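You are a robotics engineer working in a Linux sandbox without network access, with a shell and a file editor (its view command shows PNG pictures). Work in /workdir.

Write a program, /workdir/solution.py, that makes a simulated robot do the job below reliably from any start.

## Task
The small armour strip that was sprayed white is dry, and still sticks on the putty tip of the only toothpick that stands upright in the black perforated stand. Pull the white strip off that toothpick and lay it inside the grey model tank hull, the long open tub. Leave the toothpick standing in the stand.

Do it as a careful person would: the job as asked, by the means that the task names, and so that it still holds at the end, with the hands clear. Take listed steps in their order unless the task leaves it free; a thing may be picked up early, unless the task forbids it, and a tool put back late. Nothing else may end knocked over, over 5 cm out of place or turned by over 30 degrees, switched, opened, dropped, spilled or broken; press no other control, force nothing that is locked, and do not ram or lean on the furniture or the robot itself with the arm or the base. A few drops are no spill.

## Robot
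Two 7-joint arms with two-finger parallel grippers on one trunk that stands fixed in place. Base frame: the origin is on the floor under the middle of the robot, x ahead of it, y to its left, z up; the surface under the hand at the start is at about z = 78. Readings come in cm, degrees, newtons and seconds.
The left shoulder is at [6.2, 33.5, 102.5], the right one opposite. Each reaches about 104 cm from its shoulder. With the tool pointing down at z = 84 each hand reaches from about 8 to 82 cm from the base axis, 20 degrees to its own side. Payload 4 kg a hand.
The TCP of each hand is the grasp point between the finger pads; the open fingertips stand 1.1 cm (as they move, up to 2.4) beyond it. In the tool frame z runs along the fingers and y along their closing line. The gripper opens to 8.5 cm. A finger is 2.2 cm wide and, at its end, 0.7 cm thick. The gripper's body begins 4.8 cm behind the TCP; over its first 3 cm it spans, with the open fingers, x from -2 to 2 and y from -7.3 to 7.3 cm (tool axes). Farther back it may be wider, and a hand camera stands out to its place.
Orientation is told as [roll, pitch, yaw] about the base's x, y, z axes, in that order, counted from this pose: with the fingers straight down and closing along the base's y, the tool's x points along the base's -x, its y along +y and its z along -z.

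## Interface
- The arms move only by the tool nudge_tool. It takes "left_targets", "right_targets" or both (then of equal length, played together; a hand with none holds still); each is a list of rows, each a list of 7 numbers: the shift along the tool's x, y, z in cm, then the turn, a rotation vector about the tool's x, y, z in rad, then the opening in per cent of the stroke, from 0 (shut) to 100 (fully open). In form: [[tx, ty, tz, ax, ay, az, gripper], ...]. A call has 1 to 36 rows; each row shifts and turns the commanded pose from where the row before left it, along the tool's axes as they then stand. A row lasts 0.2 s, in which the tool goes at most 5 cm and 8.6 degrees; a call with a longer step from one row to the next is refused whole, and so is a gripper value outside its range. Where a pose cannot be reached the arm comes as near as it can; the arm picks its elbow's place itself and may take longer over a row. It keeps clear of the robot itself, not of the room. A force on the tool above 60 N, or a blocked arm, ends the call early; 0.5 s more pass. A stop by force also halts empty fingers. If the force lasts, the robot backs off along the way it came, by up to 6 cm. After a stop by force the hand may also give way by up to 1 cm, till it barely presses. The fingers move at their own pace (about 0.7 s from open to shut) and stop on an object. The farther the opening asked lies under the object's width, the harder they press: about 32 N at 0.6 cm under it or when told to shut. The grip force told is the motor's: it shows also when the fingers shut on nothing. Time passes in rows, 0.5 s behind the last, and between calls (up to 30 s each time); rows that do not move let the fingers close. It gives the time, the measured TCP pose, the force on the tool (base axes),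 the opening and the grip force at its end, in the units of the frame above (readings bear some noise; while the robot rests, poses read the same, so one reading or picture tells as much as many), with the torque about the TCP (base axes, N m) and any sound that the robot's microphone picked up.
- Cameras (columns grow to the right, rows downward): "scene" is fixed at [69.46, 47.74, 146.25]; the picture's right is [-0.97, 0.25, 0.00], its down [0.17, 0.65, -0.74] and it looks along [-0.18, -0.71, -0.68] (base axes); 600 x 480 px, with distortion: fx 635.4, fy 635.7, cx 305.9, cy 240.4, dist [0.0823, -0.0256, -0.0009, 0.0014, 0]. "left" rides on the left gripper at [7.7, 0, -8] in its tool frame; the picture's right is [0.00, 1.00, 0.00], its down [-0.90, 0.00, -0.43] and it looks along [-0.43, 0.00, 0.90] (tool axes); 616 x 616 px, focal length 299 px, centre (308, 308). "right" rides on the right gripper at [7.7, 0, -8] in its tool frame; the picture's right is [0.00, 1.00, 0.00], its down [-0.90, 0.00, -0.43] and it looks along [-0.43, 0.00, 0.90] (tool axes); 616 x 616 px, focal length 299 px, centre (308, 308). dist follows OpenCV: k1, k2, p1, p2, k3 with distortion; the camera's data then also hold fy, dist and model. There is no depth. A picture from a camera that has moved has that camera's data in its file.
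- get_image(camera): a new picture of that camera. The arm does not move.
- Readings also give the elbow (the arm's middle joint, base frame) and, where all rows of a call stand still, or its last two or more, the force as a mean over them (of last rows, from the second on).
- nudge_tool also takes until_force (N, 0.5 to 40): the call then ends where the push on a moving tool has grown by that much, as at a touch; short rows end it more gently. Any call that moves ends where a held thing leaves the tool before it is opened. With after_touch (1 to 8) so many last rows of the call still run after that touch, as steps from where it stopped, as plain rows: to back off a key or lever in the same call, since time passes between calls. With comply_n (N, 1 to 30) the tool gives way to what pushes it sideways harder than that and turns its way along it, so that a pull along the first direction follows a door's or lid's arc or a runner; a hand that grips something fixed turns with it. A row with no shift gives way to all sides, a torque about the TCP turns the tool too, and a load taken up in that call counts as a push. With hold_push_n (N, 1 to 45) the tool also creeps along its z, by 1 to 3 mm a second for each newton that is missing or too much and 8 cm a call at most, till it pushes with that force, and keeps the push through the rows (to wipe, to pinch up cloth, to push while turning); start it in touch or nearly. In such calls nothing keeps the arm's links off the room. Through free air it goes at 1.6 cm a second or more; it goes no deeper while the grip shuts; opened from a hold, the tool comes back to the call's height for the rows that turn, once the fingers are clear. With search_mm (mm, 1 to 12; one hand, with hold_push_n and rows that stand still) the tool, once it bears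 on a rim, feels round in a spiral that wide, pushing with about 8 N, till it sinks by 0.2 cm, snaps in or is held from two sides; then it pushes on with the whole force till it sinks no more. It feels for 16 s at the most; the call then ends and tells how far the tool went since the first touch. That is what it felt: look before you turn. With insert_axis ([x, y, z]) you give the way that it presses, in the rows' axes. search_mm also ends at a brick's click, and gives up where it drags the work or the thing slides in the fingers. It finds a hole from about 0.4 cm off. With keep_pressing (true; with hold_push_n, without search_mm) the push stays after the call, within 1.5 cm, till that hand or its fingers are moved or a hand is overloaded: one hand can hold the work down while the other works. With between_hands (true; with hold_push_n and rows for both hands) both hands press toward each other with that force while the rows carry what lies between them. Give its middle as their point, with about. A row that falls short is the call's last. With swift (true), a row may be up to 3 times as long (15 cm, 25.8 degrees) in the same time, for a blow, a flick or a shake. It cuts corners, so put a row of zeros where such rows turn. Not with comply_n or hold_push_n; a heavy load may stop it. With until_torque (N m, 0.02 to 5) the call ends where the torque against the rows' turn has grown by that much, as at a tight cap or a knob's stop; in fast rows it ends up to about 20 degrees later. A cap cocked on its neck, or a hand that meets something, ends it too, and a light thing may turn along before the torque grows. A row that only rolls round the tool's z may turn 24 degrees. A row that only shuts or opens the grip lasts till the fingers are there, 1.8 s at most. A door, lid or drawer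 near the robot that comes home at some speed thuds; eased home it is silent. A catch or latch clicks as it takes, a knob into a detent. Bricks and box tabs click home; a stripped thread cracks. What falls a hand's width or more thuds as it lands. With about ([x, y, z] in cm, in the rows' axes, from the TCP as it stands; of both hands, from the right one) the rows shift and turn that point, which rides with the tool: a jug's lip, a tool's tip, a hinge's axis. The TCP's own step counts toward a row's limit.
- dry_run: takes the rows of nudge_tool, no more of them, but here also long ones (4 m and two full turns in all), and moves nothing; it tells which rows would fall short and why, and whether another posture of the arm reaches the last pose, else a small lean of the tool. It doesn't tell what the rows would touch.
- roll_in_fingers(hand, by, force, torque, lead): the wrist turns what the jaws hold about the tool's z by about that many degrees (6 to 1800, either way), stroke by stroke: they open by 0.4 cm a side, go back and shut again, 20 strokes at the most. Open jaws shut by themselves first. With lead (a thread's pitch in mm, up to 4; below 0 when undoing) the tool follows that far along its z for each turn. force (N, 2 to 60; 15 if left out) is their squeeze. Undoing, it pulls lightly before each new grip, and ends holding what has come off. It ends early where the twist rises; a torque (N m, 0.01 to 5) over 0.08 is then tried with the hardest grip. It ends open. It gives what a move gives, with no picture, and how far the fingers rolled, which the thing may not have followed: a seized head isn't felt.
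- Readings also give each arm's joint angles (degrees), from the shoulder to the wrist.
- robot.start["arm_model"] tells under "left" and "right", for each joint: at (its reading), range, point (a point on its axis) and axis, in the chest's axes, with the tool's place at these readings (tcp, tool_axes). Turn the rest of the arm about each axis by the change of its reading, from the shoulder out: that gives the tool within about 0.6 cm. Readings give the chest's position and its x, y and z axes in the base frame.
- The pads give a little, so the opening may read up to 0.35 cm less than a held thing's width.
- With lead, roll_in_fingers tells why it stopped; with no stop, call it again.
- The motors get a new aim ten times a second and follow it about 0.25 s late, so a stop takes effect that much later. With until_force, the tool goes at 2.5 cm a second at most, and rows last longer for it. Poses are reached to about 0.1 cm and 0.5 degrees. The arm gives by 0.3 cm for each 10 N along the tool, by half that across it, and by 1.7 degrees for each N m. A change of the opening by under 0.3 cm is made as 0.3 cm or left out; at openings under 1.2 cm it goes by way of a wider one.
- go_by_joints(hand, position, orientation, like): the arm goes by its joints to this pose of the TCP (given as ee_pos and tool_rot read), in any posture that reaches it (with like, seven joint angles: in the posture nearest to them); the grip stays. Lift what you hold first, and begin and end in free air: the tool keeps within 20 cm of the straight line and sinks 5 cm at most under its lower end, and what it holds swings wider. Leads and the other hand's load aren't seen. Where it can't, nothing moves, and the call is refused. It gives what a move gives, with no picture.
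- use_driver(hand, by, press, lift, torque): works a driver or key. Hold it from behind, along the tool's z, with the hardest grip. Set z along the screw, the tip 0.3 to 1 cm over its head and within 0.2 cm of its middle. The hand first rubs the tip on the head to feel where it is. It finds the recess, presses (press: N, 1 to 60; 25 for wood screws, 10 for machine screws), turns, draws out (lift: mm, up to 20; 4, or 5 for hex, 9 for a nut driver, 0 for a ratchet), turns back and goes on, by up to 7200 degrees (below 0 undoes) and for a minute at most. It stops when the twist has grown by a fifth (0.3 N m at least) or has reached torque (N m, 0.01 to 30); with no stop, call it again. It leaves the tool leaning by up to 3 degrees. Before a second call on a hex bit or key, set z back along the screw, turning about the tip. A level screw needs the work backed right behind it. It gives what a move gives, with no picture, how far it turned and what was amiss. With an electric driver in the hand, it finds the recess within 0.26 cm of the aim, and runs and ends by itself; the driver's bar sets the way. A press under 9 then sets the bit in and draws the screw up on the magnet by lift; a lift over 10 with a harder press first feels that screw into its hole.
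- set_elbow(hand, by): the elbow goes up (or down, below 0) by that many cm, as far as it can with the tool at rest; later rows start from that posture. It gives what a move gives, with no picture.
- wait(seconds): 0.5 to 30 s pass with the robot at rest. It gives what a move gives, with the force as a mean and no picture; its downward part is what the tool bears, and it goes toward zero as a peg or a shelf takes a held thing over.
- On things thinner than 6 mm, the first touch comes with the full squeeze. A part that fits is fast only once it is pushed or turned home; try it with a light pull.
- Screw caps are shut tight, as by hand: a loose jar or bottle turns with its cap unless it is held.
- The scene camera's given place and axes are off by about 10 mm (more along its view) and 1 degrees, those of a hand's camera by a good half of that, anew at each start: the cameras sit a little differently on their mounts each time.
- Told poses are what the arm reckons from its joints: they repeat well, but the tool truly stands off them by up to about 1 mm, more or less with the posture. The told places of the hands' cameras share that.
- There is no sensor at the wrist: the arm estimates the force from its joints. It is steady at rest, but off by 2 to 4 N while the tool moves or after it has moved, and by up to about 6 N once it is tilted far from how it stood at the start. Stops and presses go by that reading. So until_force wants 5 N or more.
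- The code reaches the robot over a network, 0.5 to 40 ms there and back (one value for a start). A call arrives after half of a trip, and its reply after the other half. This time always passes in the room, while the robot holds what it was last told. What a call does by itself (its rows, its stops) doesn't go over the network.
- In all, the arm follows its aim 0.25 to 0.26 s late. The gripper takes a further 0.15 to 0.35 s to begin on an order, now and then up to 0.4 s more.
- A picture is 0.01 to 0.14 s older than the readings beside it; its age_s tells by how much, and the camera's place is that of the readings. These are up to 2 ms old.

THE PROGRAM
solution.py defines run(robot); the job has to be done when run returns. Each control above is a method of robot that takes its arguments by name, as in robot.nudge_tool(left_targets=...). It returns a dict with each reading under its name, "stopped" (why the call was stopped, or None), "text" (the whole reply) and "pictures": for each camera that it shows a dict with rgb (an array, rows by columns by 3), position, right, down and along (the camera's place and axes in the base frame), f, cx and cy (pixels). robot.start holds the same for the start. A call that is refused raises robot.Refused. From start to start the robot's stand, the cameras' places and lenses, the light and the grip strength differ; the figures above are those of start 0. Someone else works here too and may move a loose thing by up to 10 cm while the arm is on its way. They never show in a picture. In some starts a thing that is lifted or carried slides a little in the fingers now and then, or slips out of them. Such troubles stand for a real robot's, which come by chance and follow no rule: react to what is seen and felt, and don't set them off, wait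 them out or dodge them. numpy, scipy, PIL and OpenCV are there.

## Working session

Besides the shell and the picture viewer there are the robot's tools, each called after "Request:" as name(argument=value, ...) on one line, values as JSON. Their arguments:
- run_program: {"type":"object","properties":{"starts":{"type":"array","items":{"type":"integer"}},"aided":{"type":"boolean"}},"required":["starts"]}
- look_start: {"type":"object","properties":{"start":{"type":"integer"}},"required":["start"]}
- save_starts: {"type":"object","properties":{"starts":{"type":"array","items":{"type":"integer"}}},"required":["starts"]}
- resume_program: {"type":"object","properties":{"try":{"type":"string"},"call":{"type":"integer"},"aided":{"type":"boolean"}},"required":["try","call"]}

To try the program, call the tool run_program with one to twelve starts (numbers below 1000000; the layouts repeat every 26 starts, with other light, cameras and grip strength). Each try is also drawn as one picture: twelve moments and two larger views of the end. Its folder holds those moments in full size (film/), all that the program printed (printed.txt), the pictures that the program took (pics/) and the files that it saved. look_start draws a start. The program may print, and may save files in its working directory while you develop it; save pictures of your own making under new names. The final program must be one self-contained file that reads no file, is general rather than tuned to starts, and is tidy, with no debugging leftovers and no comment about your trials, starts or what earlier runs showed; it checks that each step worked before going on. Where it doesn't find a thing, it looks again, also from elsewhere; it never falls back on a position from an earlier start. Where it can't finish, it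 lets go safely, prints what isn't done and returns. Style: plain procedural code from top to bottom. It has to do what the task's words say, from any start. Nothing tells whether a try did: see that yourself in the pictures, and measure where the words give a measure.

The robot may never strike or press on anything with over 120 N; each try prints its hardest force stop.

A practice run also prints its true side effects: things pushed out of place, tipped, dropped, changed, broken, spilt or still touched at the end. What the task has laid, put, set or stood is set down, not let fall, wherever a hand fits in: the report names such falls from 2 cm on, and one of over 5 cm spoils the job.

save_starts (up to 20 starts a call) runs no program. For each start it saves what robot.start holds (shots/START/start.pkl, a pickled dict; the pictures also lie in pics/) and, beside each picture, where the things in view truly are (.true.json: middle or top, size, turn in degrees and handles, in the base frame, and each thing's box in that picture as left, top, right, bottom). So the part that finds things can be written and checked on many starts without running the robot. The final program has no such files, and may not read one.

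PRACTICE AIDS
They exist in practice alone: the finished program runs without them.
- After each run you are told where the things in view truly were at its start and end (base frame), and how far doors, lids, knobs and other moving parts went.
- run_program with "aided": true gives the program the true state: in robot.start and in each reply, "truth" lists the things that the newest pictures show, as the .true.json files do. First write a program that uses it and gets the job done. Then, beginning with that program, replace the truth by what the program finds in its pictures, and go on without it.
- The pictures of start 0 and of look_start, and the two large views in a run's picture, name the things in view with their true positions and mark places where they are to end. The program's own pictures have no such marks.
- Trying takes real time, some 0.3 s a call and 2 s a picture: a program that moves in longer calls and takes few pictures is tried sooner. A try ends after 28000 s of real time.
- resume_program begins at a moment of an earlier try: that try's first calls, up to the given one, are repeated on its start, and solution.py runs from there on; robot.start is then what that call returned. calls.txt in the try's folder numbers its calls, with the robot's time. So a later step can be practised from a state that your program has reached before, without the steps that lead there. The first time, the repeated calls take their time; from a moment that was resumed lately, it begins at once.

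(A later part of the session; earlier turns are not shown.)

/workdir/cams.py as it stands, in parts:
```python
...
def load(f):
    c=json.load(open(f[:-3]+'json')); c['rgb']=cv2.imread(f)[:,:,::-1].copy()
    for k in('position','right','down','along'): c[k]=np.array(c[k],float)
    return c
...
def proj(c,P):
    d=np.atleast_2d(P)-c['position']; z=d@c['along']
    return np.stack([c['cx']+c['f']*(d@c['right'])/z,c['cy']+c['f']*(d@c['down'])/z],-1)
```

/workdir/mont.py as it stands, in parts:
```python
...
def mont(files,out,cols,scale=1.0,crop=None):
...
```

```bash
cd /workdir; cat > logv.py <<'E'
import pickle,cv2,numpy as np
def L(run): return pickle.load(open(f'runs/{run}/log.pkl','rb'))
def get(run,tag,cam=None): return [e for e in L(run) if e['tag']==tag and (cam is None or e['cam']==cam)][0]
def sheet(ims,out,cols,scale=1):
    ims=[cv2.resize(np.ascontiguousarray(i),None,fx=scale,fy=scale,interpolation=cv2.INTER_CUBIC if scale>1 else cv2.INTER_AREA) for i in ims]
    while len(ims)%cols: ims.append(ims[0]*0)
    cv2.imwrite(out,np.vstack([np.hstack(ims[i:i+cols]) for i in range(0,len(ims),cols)])[:,:,::-1])
E
python3 - <<'E'
from logv import *
for r in ('013_start9','013_start6'):
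  for e in L(r)[-7:]:
    print(r,e['tag'],e['pose'][0],[(t['centre'],t['yaw'],t['tilt']) for t in e['truth'] if 'strip' in t['name']])
sheet([get('013_start9',t)['pic']['rgb'] for t in ('turned','lane','over')]+[get('013_start6',t)['pic']['rgb'] for t in ('lane','over','end')],'m1.png',3)
E
tail -22 runs/013_start9/calls.txt | tr '\n' ';'
```

```text
013_start9 hull [ 51.93  16.08 105.93] [([72.8, -21.4, 87.2], -9.0, 13)]
013_start9 turned [ 72.89 -22.61  92.82] [([73.4, -22.6, 91.0], -88.0, 24)]
013_start9 lane [ 72.73 -10.12  92.42] []
013_start9 over [68.04 10.3  86.36] []
013_start9 down [68.04 10.33 81.03] []
013_start9 open [68.   10.38 81.13] []
013_start9 end [66.95 10.14 86.34] []
013_start6 hull [ 52.04  16.03 106.  ] [([72.8, -21.6, 87.1], -9.0, 14)]
013_start6 turned [ 72.96 -22.55  92.67] [([73.3, -22.6, 90.8], -88.0, 25)]
013_start6 lane [72.36  2.27 92.02] [([72.8, 2.3, 90.1], -88.0, 25)]
013_start6 over [68.07 10.36 86.48] [([68.2, 10.3, 84.9], -77.0, 24)]
013_start6 down [67.99 10.38 81.01] [([68.1, 10.3, 79.4], -77.0, 25)]
013_start6 open [67.95 10.39 81.12] [([67.8, 10.2, 78.5], -75.0, 40)]
013_start6 end [66.98 10.17 86.34] [([67.8, 10.2, 78.5], -75.0, 40)]
36 39.4 s get_image;37 40.9 s nudge_tool;38 43.0 s nudge_tool;39 45.5 s nudge_tool;40 48.4 s nudge_tool;41 48.4 s get_image;42 51.5 s nudge_tool;43 52.4 s nudge_tool;44 55.5 s nudge_tool;45 55.5 s get_image;46 57.1 s nudge_tool;47 57.1 s get_image;48 59.4 s nudge_tool;49 59.4 s get_image;50 60.1 s nudge_tool;51 64.1 s nudge_tool;52 64.1 s get_image;53 64.9 s nudge_tool;54 66.4 s nudge_tool;55 66.4 s get_image;56 68.2 s nudge_tool;57 68.2 s get_image;
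```

View /workdir/m1.png

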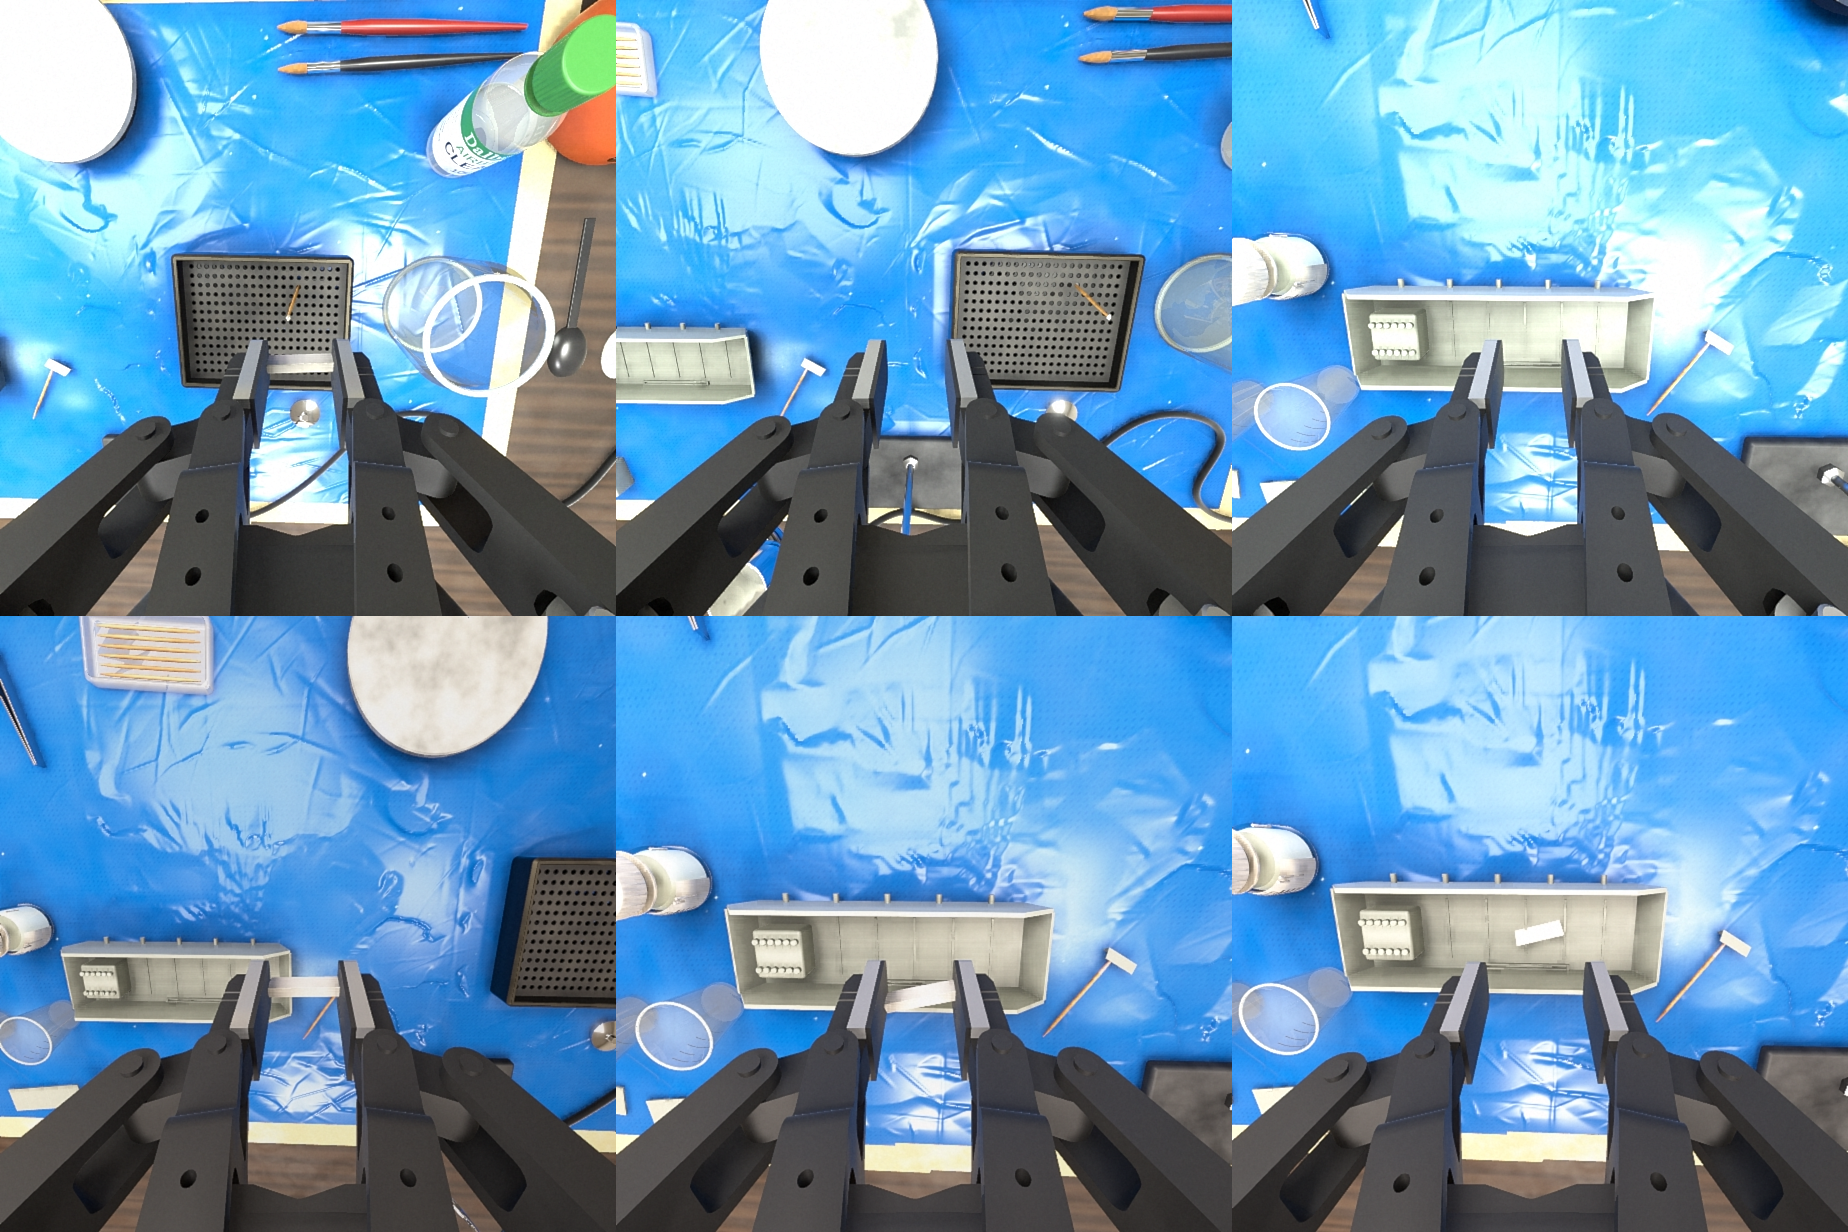

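```bash
cd /workdir && ls && cat lib.py && cat e9.py
```

```text
cams.py
e1.py
e2.py
e3.py
e4.py
e5.py
e6.py
e7.py
e8.py
e9.py
kin.py
lib.py
logv.py
m1.png
m2.png
m3.png
m4.png
mont.py
pics
runs
shots
solution.py
start0
summ.py
summ2.py
zoom.py
import numpy as np, cv2, pickle
from scipy.spatial.transform import Rotation as Rot
np.set_printoptions(precision=2,suppress=True,linewidth=200)
DOWN=np.diag([-1.,1,-1])
def ori(roll=0,pitch=0,yaw=0): return Rot.from_euler('xyz',[roll,pitch,yaw],degrees=True).as_matrix()@DOWN
def pose(st,h): return np.array(st[h+'_ee_pos'],float),ori(*st[h+'_tool_rot'])
def rows_to(p,R,p1,R1,grip,step=3.0,turn=7.0):
    rv=Rot.from_matrix(R.T@R1).as_rotvec()
    n=max(1,int(np.ceil(max(np.linalg.norm(p1-p)/step,np.degrees(np.linalg.norm(rv))/turn))))
    rows=[]
    for k in range(n):
        Rk=R@Rot.from_rotvec(rv*k/n).as_matrix()
        rows.append([*map(float,Rk.T@(p1-p)/n),*map(float,rv/n),float(grip)])
    return rows
class S: pass
def init(robot):
    S.r=robot; S.st=robot.start; S.grip={'left':100,'right':100}; S.log=[]
def show(h,tag=''):
    st=S.st
    print(tag,'t',st['t'],h,np.array(st[h+'_ee_pos']),np.array(st[h+'_tool_rot']),'F',np.array(st[h+'_contact_force']),'gap',st[h+'_finger_gap'],'gf',st[h+'_grasp_force'],'stop',st['stopped'],[l for l in st['text'].split('\n') if 'heard' in l or 'left the' in l or 'reach' in l or 'short' in l])
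def move(h,p1,R1=None,grip=None,step=3.0,turn=7.0,still=0,**kw):
    p,R=pose(S.st,h)
    if R1 is None: R1=R
    if grip is not None: S.grip[h]=grip
    rows=rows_to(p,R,np.array(p1,float),R1,S.grip[h],step,turn)+[[0,0,0,0,0,0,S.grip[h]]]*still
    while rows:
        S.st=S.r.nudge_tool(**{h+'_targets':rows[:36]},**kw); rows=rows[36:]
        if S.st['stopped']: break
    show(h,'move'); return S.st
def grip(h,g,n=2):
    S.grip[h]=g
    S.st=S.r.nudge_tool(**{h+'_targets':[[0,0,0,0,0,0,g]]*n}); show(h,'grip')
def snap(cam,tag=''):
    st=S.r.get_image(camera=cam)
    S.log.append((tag,cam,{k:v for k,v in st.items()},S.st if 'left_ee_pos' not in st else None))
    return st
def dump(): pickle.dump(S.log,open('log.pkl','wb'))
def truth(st,name):
    return [t for t in st.get('truth',[]) if t['name']==name]
def tr(tag=''):
    for t in S.st.get('truth',[]):
        if t['name'] in ('painted armour strip','perforated parts stand') or (t['name'].startswith('toothpick') and t['centre'][1]<-8):
            print('   ',tag,t['name'][:9],t['centre'],t['yaw'],t['tilt'],t['foot_top_z'])
def look(cam,tag=''):
    st=snap(cam,tag); S.st['truth']=st.get('truth',[]); tr(tag); return st
def unit(v): v=np.array(v,float); return v/np.linalg.norm(v)
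def frame(z,x):
    z=unit(z); x=np.array(x,float); x=unit(x-z*(x@z)); return np.column_stack([x,np.cross(z,x),z])
def dry(h,p1,R1):
    p,R=pose(S.st,h)
    r=S.r.dry_run(**{h+'_targets':rows_to(p,R,np.array(p1,float),R1,S.grip[h],6,14)})
    print('dry',h,{k:v for k,v in r.items() if k not in('truth','pictures')})
SH={'left':np.array([6.2,33.5,102.5]),'right':np.array([6.2,-33.5,102.5])}
UP=np.array([0,0,1.])
def rot(axis,deg): return Rot.from_rotvec(unit(axis)*np.radians(deg)).as_matrix()
def reach(h,p,R): return np.linalg.norm(p-31*R[:,2]-SH[h])
def leaned(h,p,R,lim=70):
    ax=np.cross(UP,SH[h]-p)
    for a in range(0,60,2):
        if reach(h,p,rot(ax,a)@R)<lim: break
    return rot(ax,a)@R
K={}
def see(cam,tag):
    st=S.r.get_image(camera=cam)
    for t in st['truth']:
        n=t['name']
        if n.startswith('toothpick') and t['tilt']>45: n='lying'
        if n in K and np.linalg.norm(np.subtract(K[n]['centre'],t['centre']))>0.45 and n not in ('painted armour strip','lying','mixing cup','paint jar','paint jar cap'): print('MOVED',tag,S.st['t'],n,K[n]['centre'],t['centre'],K[n].get('yaw'),t.get('yaw'))
        K[n]=t
    c=st['pictures'][cam]
    S.log.append(dict(tag=tag,cam=cam,pic=c,truth=st['truth'],pose=pose(S.st,cam) if cam!='scene' else None,gap=S.st.get(cam+'_finger_gap')))
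def show(h,tag=''):
    st=S.st; ex=[l for l in st['text'].split('\n') if 'heard' in l or 'left the' in l or 'reach' in l or 'leant' in l or ('stopped' in l and 'as much' not in l)]
    if ex: print(tag,st['t'],h,st[h+'_ee_pos'],'gap',st[h+'_finger_gap'],ex)
def strip():
    t=K['painted armour strip']; F=Rot.from_euler('xyz',[0,-12,t['yaw']],degrees=True).as_matrix()
    return np.array(t['centre']),*F.T
def run(robot):
    init(robot)
    for t in robot.start['truth']: K[t['name']]=t
    K.pop('toothpick with putty',0)
    for h in ('left','right'): S.log.append(dict(tag='start',cam=h,pic=robot.start['pictures'][h],truth=robot.start['truth'],pose=pose(S.st,h),gap=S.st[h+'_finger_gap']))
    move('left',[53,14,106],ori()); see('left','lookout')
    move('right',[56,-26,106],ori()); see('right','lookout')
    move('right',[60,-14,106],ori()); see('right','lookout2')
    c,e1,e2,e3=strip()
    for i,az in enumerate((35,-35)):
        d=rot(UP,az)@e2; p=c+5*UP+4*d
        R=leaned('right',p,frame(-UP,d))
        if i==0:
            q=np.array([*p[:2],102]); move('right',q,leaned('right',q,R))
        move('right',p,R); see('right',f'view{i}')
    c,e1,e2,e3=strip()
    t=np.radians(35); a=np.radians(28)
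    RR=frame(e2*np.sin(t)-e3*np.cos(t),e3)
    pr=c-RR[:,2]*1.85
    move('right',pr-RR[:,2]*4+[0,0,2],RR); see('right','pre0')
    move('right',pr-RR[:,2]*3,RR,grip=52); see('right','pre')
    if np.linalg.norm(strip()[0]-c)>0.3: print('strip moved; end'); return dump()
    move('right',pr,RR,step=1,still=2)
    grip('right',29,4); see('right','gripped')
    g=np.array(K['toothpick with putty']['centre'])+e3*0.4
    for b in range(0,40):
        d=rot(e3,b)@e2; RL=frame(-d*np.cos(a)-e3*np.sin(a),e3); pl=g-RL[:,2]*1.7
        if reach('left',pl,RL)<71: break
    move('left',[52,8,106],ori(0,0,80))
    move('left',[pl[0]-12,pl[1]+22,104],RL,grip=24)
    move('left',pl-RL[:,2]*14+[0,0,10],RL); see('left','far')
    move('left',pl-RL[:,2]*7,RL); see('left','mid')
    move('left',pl-RL[:,2]*4,RL,step=1); see('left','near')
    move('left',pl,RL,step=0.5,still=2); see('left','in')
    grip('left',0,4); print('pinch',S.st['left_finger_gap'])
    move('right',pr+e3*0.7,RR,step=0.15,still=2); see('left','pull')
    move('right',pr+e3*3,RR,step=1); see('right','pulled')
    grip('left',24,3)
    move('left',pl-RL[:,2]*7,RL,step=1); see('left','after')
    move('left',pl-RL[:,2]*14+[0,0,10],RL)
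    move('left',[pl[0]-14,pl[1]+24,104],RL)
    move('left',[52,14,106],ori(0,0,80)); move('left',[52,16,106],ori(0,0,0),grip=100); see('left','hull')
    move('left',[36,36,106],ori(0,0,0))
    def plan(h):
        H=K['model tank hull']; hc=np.array(H['centre']); u=np.array([np.cos(np.radians(H['yaw'])),np.sin(np.radians(H['yaw'])),0]); u*=np.sign(u[1]); v=np.cross(u,UP)
        tip=np.array([*(hc-2*u)[:2],78.1+h])
        best=min(((a*a+3*b*b,a,b) for a in range(0,45,2) for b in range(0,30,2) if reach('right',tip+[0,0,7],rot(u,-a)@rot(v,b)@frame(-UP,v))<71.5))
        R=rot(u,-best[1])@rot(v,best[2])@frame(-UP,v)
        return tip-2.35*R[:,2]+v*0.5,R
    p,R=plan(1.0)
    q=pr+[0,0,7]; move('right',q,RR); move('right',q,R); see('right','turned'); print(S.st['right_finger_gap'],end=' ')
    q=np.array([c[0]-1,p[1]-8,92]); move('right',q,leaned('right',q,R,72)); see('right','lane'); print(S.st['right_finger_gap'],end=' ')
    p,R=plan(1.0)
    move('right',p+[0,0,5],R); see('right','over'); print(S.st['right_finger_gap'],end=' ')
    p,R=plan(1.0)
    move('right',p+[0,0,5],R)
    move('right',p-[0,0,1],R,step=0.4,until_force=6); print(S.st['right_ee_pos'],p); see('right','down')
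    move('right',pose(S.st,'right')[0]+[0,0,0.15],R)
    grip('right',45,3); see('right','open')
    move('right',p-5*R[:,2],R,step=1); see('right','end')
    
    dump()
```

```bash
cd /workdir && cat cams.py logv.py mont.py zoom.py kin.py; ls runs; ls runs/013_start9 runs/013_start9/*|head -80; cat runs/013_start9/calls.txt
```

```text
import json,cv2,numpy as np
def load(f):
    c=json.load(open(f[:-3]+'json')); c['rgb']=cv2.imread(f)[:,:,::-1].copy()
    for k in('position','right','down','along'): c[k]=np.array(c[k],float)
    return c
def ray(c,uv):
    uv=np.atleast_2d(uv).astype(float)
    d=((uv[:,0]-c['cx'])/c['f'])[:,None]*c['right']+((uv[:,1]-c['cy'])/c['f'])[:,None]*c['down']+c['along']
    return d/np.linalg.norm(d,axis=1)[:,None]
def proj(c,P):
    d=np.atleast_2d(P)-c['position']; z=d@c['along']
    return np.stack([c['cx']+c['f']*(d@c['right'])/z,c['cy']+c['f']*(d@c['down'])/z],-1)
import pickle,cv2,numpy as np
def L(run): return pickle.load(open(f'runs/{run}/log.pkl','rb'))
def get(run,tag,cam=None): return [e for e in L(run) if e['tag']==tag and (cam is None or e['cam']==cam)][0]
def sheet(ims,out,cols,scale=1):
    ims=[cv2.resize(np.ascontiguousarray(i),None,fx=scale,fy=scale,interpolation=cv2.INTER_CUBIC if scale>1 else cv2.INTER_AREA) for i in ims]
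    while len(ims)%cols: ims.append(ims[0]*0)
    cv2.imwrite(out,np.vstack([np.hstack(ims[i:i+cols]) for i in range(0,len(ims),cols)])[:,:,::-1])
import sys,cv2,numpy as np
def mont(files,out,cols,scale=1.0,crop=None):
    ims=[]
    for f in files:
        im=cv2.imread(f)
        if crop: im=im[crop[1]:crop[3],crop[0]:crop[2]]
        im=cv2.resize(im,None,fx=scale,fy=scale,interpolation=cv2.INTER_CUBIC if scale>1 else cv2.INTER_AREA)
        cv2.putText(im,f[-28:],(3,12),0,0.4,(0,255,255),1)
        ims.append(im)
    h=max(i.shape[0] for i in ims); w=max(i.shape[1] for i in ims)
    rows=(len(ims)+cols-1)//cols
    M=np.zeros((rows*h,cols*w,3),np.uint8)
    for k,i in enumerate(ims): M[k//cols*h:k//cols*h+i.shape[0],k%cols*w:k%cols*w+i.shape[1]]=i
    cv2.imwrite(out,M)
import sys,glob,cv2,numpy as np
def zoom(files,out,cx=305,cy=380,r=75,s=3,cols=4):
    o=[]
    for f in files:
        im=cv2.imread(f)[max(0,cy-r):cy+r,max(0,cx-r):cx+r]
        im=cv2.resize(im,None,fx=s,fy=s,interpolation=cv2.INTER_CUBIC)
        cv2.putText(im,f.split('/')[1][-10:]+' '+f.split('/')[-1],(3,14),0,0.5,(0,255,255),1); o.append(im)
    while len(o)%cols: o.append(o[0]*0)
    cv2.imwrite(out,np.vstack([np.hstack(o[i:i+cols]) for i in range(0,len(o),cols)]))
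import pickle,numpy as np
from scipy.spatial.transform import Rotation as Rot
st=pickle.load(open('shots/0/start.pkl','rb')); AM=st['arm_model']; CH=np.array(st['chest position'])
def fk(h,q):
    m=AM[h]; R=np.eye(3); t=np.zeros(3); pts=[]
    for i in range(7):
        p=np.array(m['point'][i]); pts.append(R@p+t+CH)
        Q=Rot.from_rotvec(np.array(m['axis'][i])*np.radians(q[i]-m['at'][i])).as_matrix()
        t=t+R@(p-Q@p); R=R@Q
    return R@np.array(m['tcp'])+t+CH, R@np.array(m['tool_axes']).T, np.array(pts)
if __name__=='__main__':
    np.set_printoptions(precision=2,suppress=True)
    for h in AM:
        P=np.array(AM[h]['point']); print(np.linalg.norm(np.diff(P,axis=0),axis=1),np.linalg.norm(P[5]-AM[h]['tcp']),P[1]+CH)
    p,R,pts=fk('left',[13.6, 57.0, -13.3, 21.3, -16.0, 91.1, 82.8]);print(p,pts)
003_start0
004_start0
005_start0
006_start0
007_start0
008_start0
009_start0
010_start0
011_start0
012_start0
012_start1
012_start2
013_start10
013_start3
013_start4
013_start5
013_start6
013_start7
013_start8
013_start9
runs/013_start9/calls.txt
runs/013_start9/film.png
runs/013_start9/log.pkl
runs/013_start9/printed.txt
runs/013_start9/solution.py

runs/013_start9:
calls.txt
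film
film.png
log.pkl
pics
printed.txt
solution.py

runs/013_start9/film:
00_0s.png
01_7s.png
02_13s.png
03_21s.png
04_27s.png
05_33s.png
06_39s.png
07_46s.png
08_51s.png
09_57s.png
10_64s.png
11_68s.png

runs/013_start9/pics:
000_left.json
000_left.png
000_right.json
000_right.png
000_scene.json
000_scene.png
002_left.json
002_left.png
004_right.json
004_right.png
006_right.json
006_right.png
010_right.json
010_right.png
012_right.json
012_right.png
015_right.json
015_right.png
017_right.json
017_right.png
020_right.json
020_right.png
025_left.json
025_left.png
028_left.json
028_left.png
030_left.json
030_left.png
032_left.json
032_left.png
036_left.json
036_left.png
038_right.json
038_right.png
042_left.json
042_left.png
048_left.json
048_left.png
053_right.json
053_right.png
056_right.json
056_right.png
058_right.json
058_right.png
062_right.json
062_right.png
065_right.json
065_right.png
067_right.json
067_right.png
1 1.3 s nudge_tool
2 1.3 s get_image
3 2.9 s nudge_tool
4 2.9 s get_image
5 4.4 s nudge_tool
6 4.4 s get_image
7 6.9 s nudge_tool
8 8.4 s nudge_tool
9 8.4 s get_image
10 11.1 s nudge_tool
11 11.1 s get_image
12 13.2 s nudge_tool
13 13.2 s get_image
14 14.7 s nudge_tool
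15 14.7 s get_image
16 16.2 s nudge_tool
17 18.1 s nudge_tool
18 18.1 s get_image
19 21.1 s nudge_tool
20 23.7 s nudge_tool
21 25.4 s nudge_tool
22 25.4 s get_image
23 27.2 s nudge_tool
24 27.2 s get_image
25 28.3 s nudge_tool
26 28.3 s get_image
27 31.0 s nudge_tool
28 31.0 s get_image
29 32.9 s nudge_tool
30 34.8 s nudge_tool
31 34.8 s get_image
32 35.9 s nudge_tool
33 35.9 s get_image
34 37.5 s nudge_tool
35 39.4 s nudge_tool
36 39.4 s get_image
37 40.9 s nudge_tool
38 43.0 s nudge_tool
39 45.5 s nudge_tool
40 48.4 s nudge_tool
41 48.4 s get_image
42 51.5 s nudge_tool
43 52.4 s nudge_tool
44 55.5 s nudge_tool
45 55.5 s get_image
46 57.1 s nudge_tool
47 57.1 s get_image
48 59.4 s nudge_tool
49 59.4 s get_image
50 60.1 s nudge_tool
51 64.1 s nudge_tool
52 64.1 s get_image
53 64.9 s nudge_tool
54 66.4 s nudge_tool
55 66.4 s get_image
56 68.2 s nudge_tool
57 68.2 s get_image
```

```bash
cd /workdir && cat runs/013_start9/printed.txt; python3 -c "
from logv import *
l=L('013_start9')
sheet([e['pic']['rgb'] for e in l if e['tag'] in ('turned','lane','over','down','open','end')],'m1.png',3,0.8)
"
```

```text
pinch 0.19
move 34.8 right [72.82, -22.64, 86.44] gap 2.75 ['heard: pop']
2.75 move 57.1 right [72.73, -10.12, 92.42] gap 2.48 ['heard: thud', 'stopped in row 5 (right hand): the held thing left the tool; the commanded pose is now the measured one']
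2.48 2.48 [68.04, 10.33, 81.03] [68.01 10.32 81.4 ]
```

View /workdir/runs/013_start9/film.png

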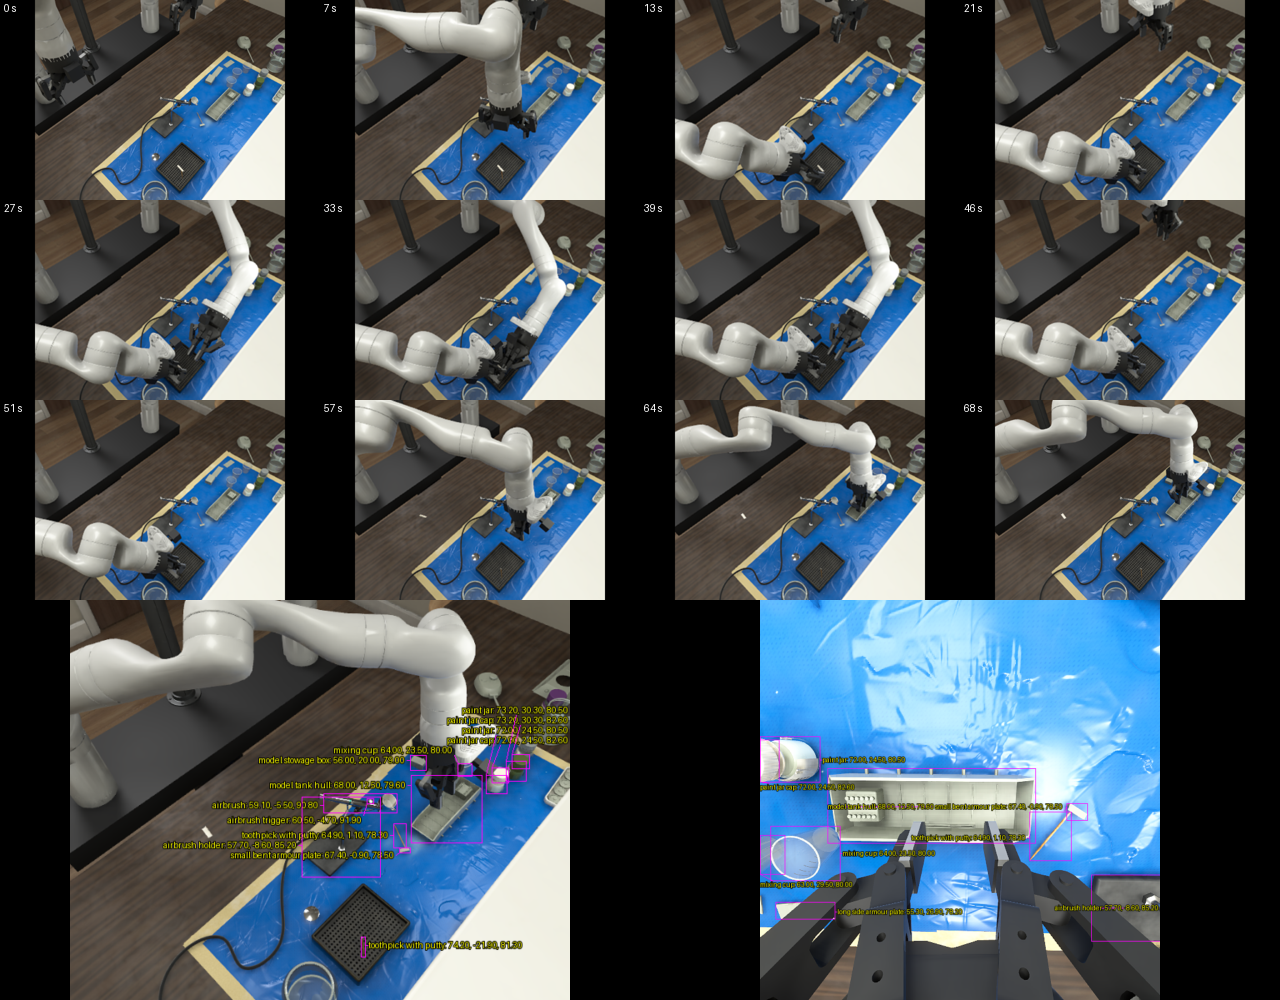

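View /workdir/m1.png

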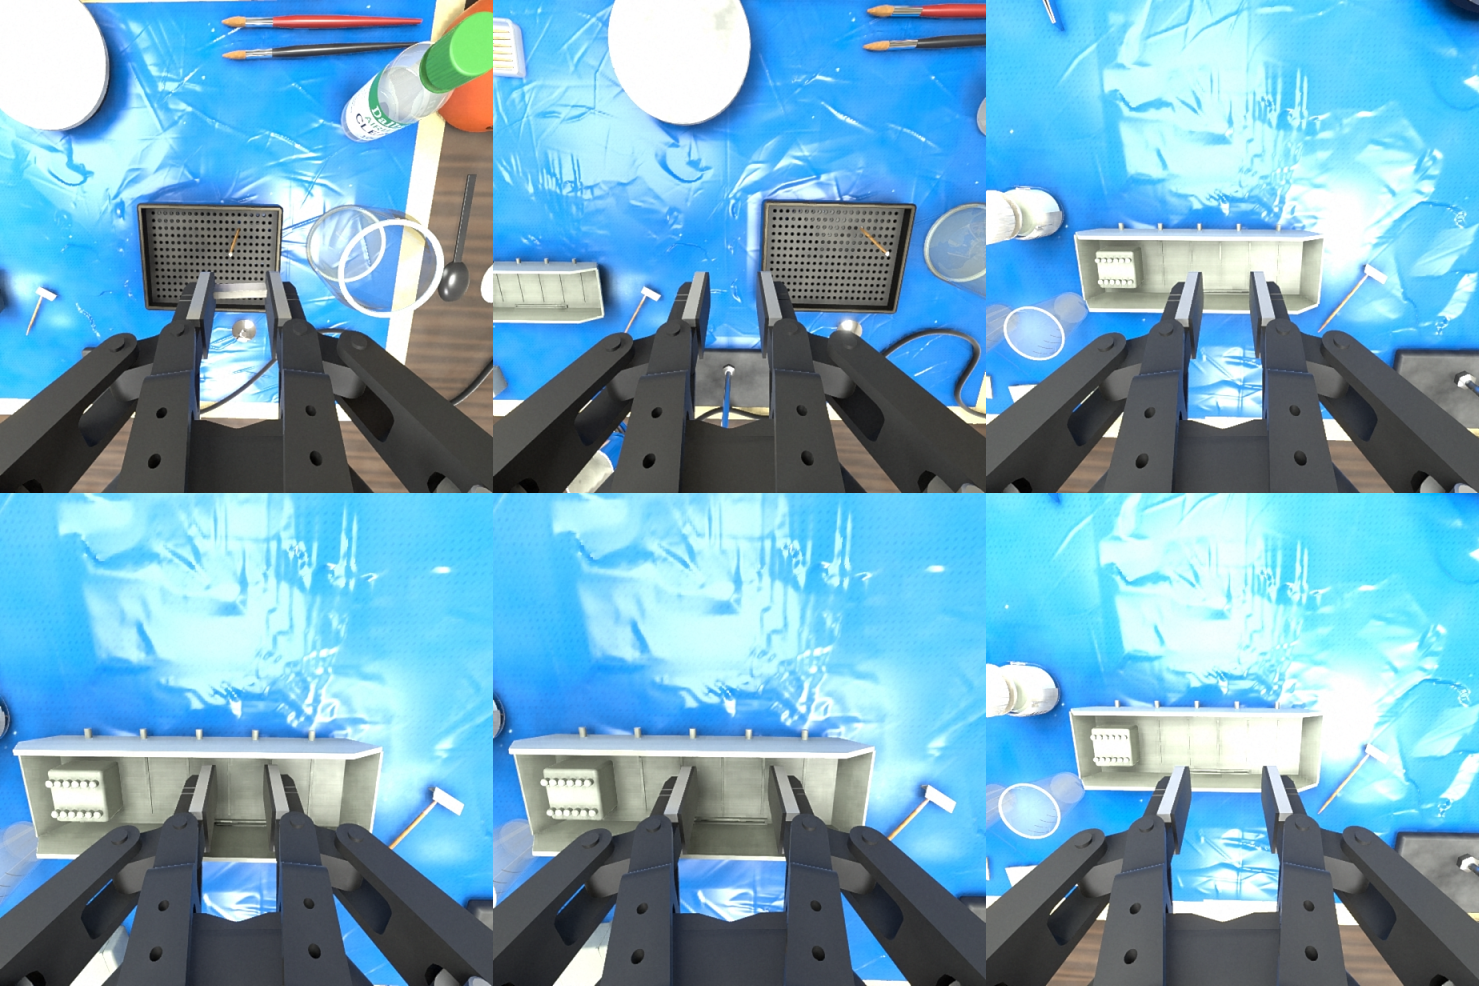

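```bash
cd /workdir && python3 -c "
from mont import *
mont(['runs/013_start9/film/09_57s.png','runs/013_start9/film/10_64s.png','runs/013_start9/pics/000_scene.png','runs/013_start9/pics/000_right.png'],'m1.png',2,1.2)
"
```

```text
(no output)
```

View /workdir/m1.png

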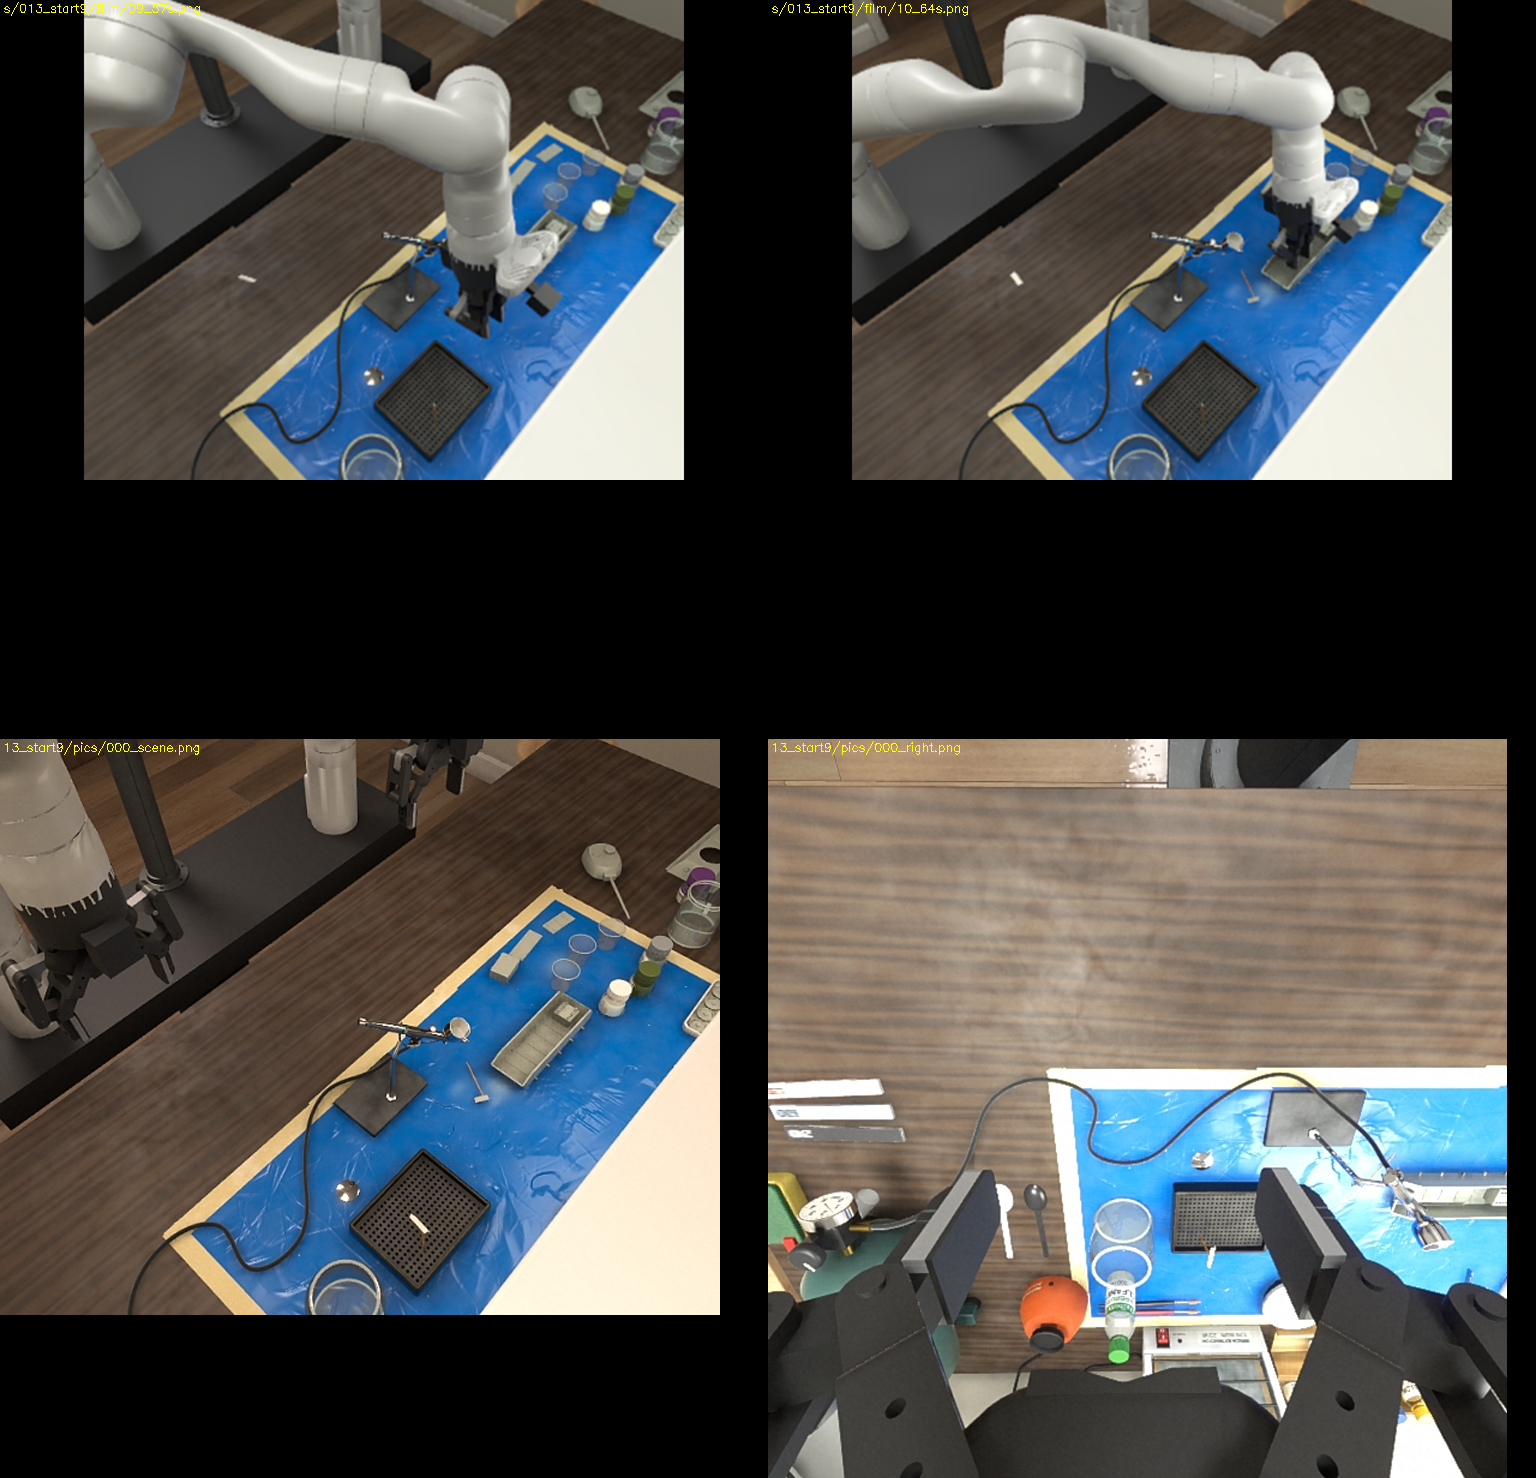

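```bash
cd /workdir && cat > t1.py <<'E'
from logv import *
from cams import *
from lib import *
ims=[]
for run in ['012_start0','012_start1','012_start2','013_start4','013_start7','013_start9']:
    e=get(run,'lookout','right'); c=e['pic']; p,R=e['pose']
    print(run,{k:np.round(v,2) for k,v in c.items() if k in('f','cx','cy')},R.T@(np.array(c['position'])-p),R.T@np.array(c['along']),e['gap'],c['rgb'].shape)
    for k in('position','right','down','along'): c[k]=np.array(c[k],float)
    s=3; x0,y0=90,330
    im=cv2.resize(c['rgb'][y0:y0+150,x0:x0+440],None,fx=s,fy=s,interpolation=cv2.INTER_CUBIC)
    g=e['gap']/2
    for sg in(-1,1):
        P=np.array([[1.1,sg*(g+.7),-2.65],[1.1,sg*(g+.7),1.1],[1.1,sg*g,1.1],[-1.1,sg*g,1.1],[-1.1,sg*g,-2.65],[1.1,sg*g,-2.65],[1.1,sg*g,1.1]])
        uv=(proj(c,P@R.T+p)-[x0,y0])*s
        cv2.polylines(im,[uv.astype(np.int32)],False,(255,0,0),1)
    ims.append(im[:, :])
sheet(ims[:4],'m1.png',1,0.9)
E
python3 t1.py
```

```text
012_start0 {'f': np.float64(299.0), 'cx': np.float64(308.0), 'cy': np.float64(308.0)} [ 7.58  0.08 -8.05] [-0.43  0.    0.9 ] 8.51 (616, 616, 3)
012_start1 {'f': np.float64(299.0), 'cx': np.float64(308.0), 'cy': np.float64(308.0)} [ 7.79  0.11 -8.04] [-0.43  0.    0.9 ] 8.53 (616, 616, 3)
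012_start2 {'f': np.float64(299.0), 'cx': np.float64(308.0), 'cy': np.float64(308.0)} [ 7.76 -0.13 -8.05] [-0.43 -0.    0.9 ] 8.5 (616, 616, 3)
013_start4 {'f': np.float64(299.0), 'cx': np.float64(308.0), 'cy': np.float64(308.0)} [ 7.7  -0.12 -8.04] [-0.43  0.    0.9 ] 8.51 (616, 616, 3)
013_start7 {'f': np.float64(299.0), 'cx': np.float64(308.0), 'cy': np.float64(308.0)} [ 7.78  0.02 -8.04] [-0.43  0.    0.9 ] 8.51 (616, 616, 3)
013_start9 {'f': np.float64(299.0), 'cx': np.float64(308.0), 'cy': np.float64(308.0)} [ 7.61 -0.1  -8.01] [-0.43  0.    0.9 ] 8.53 (616, 616, 3)
```

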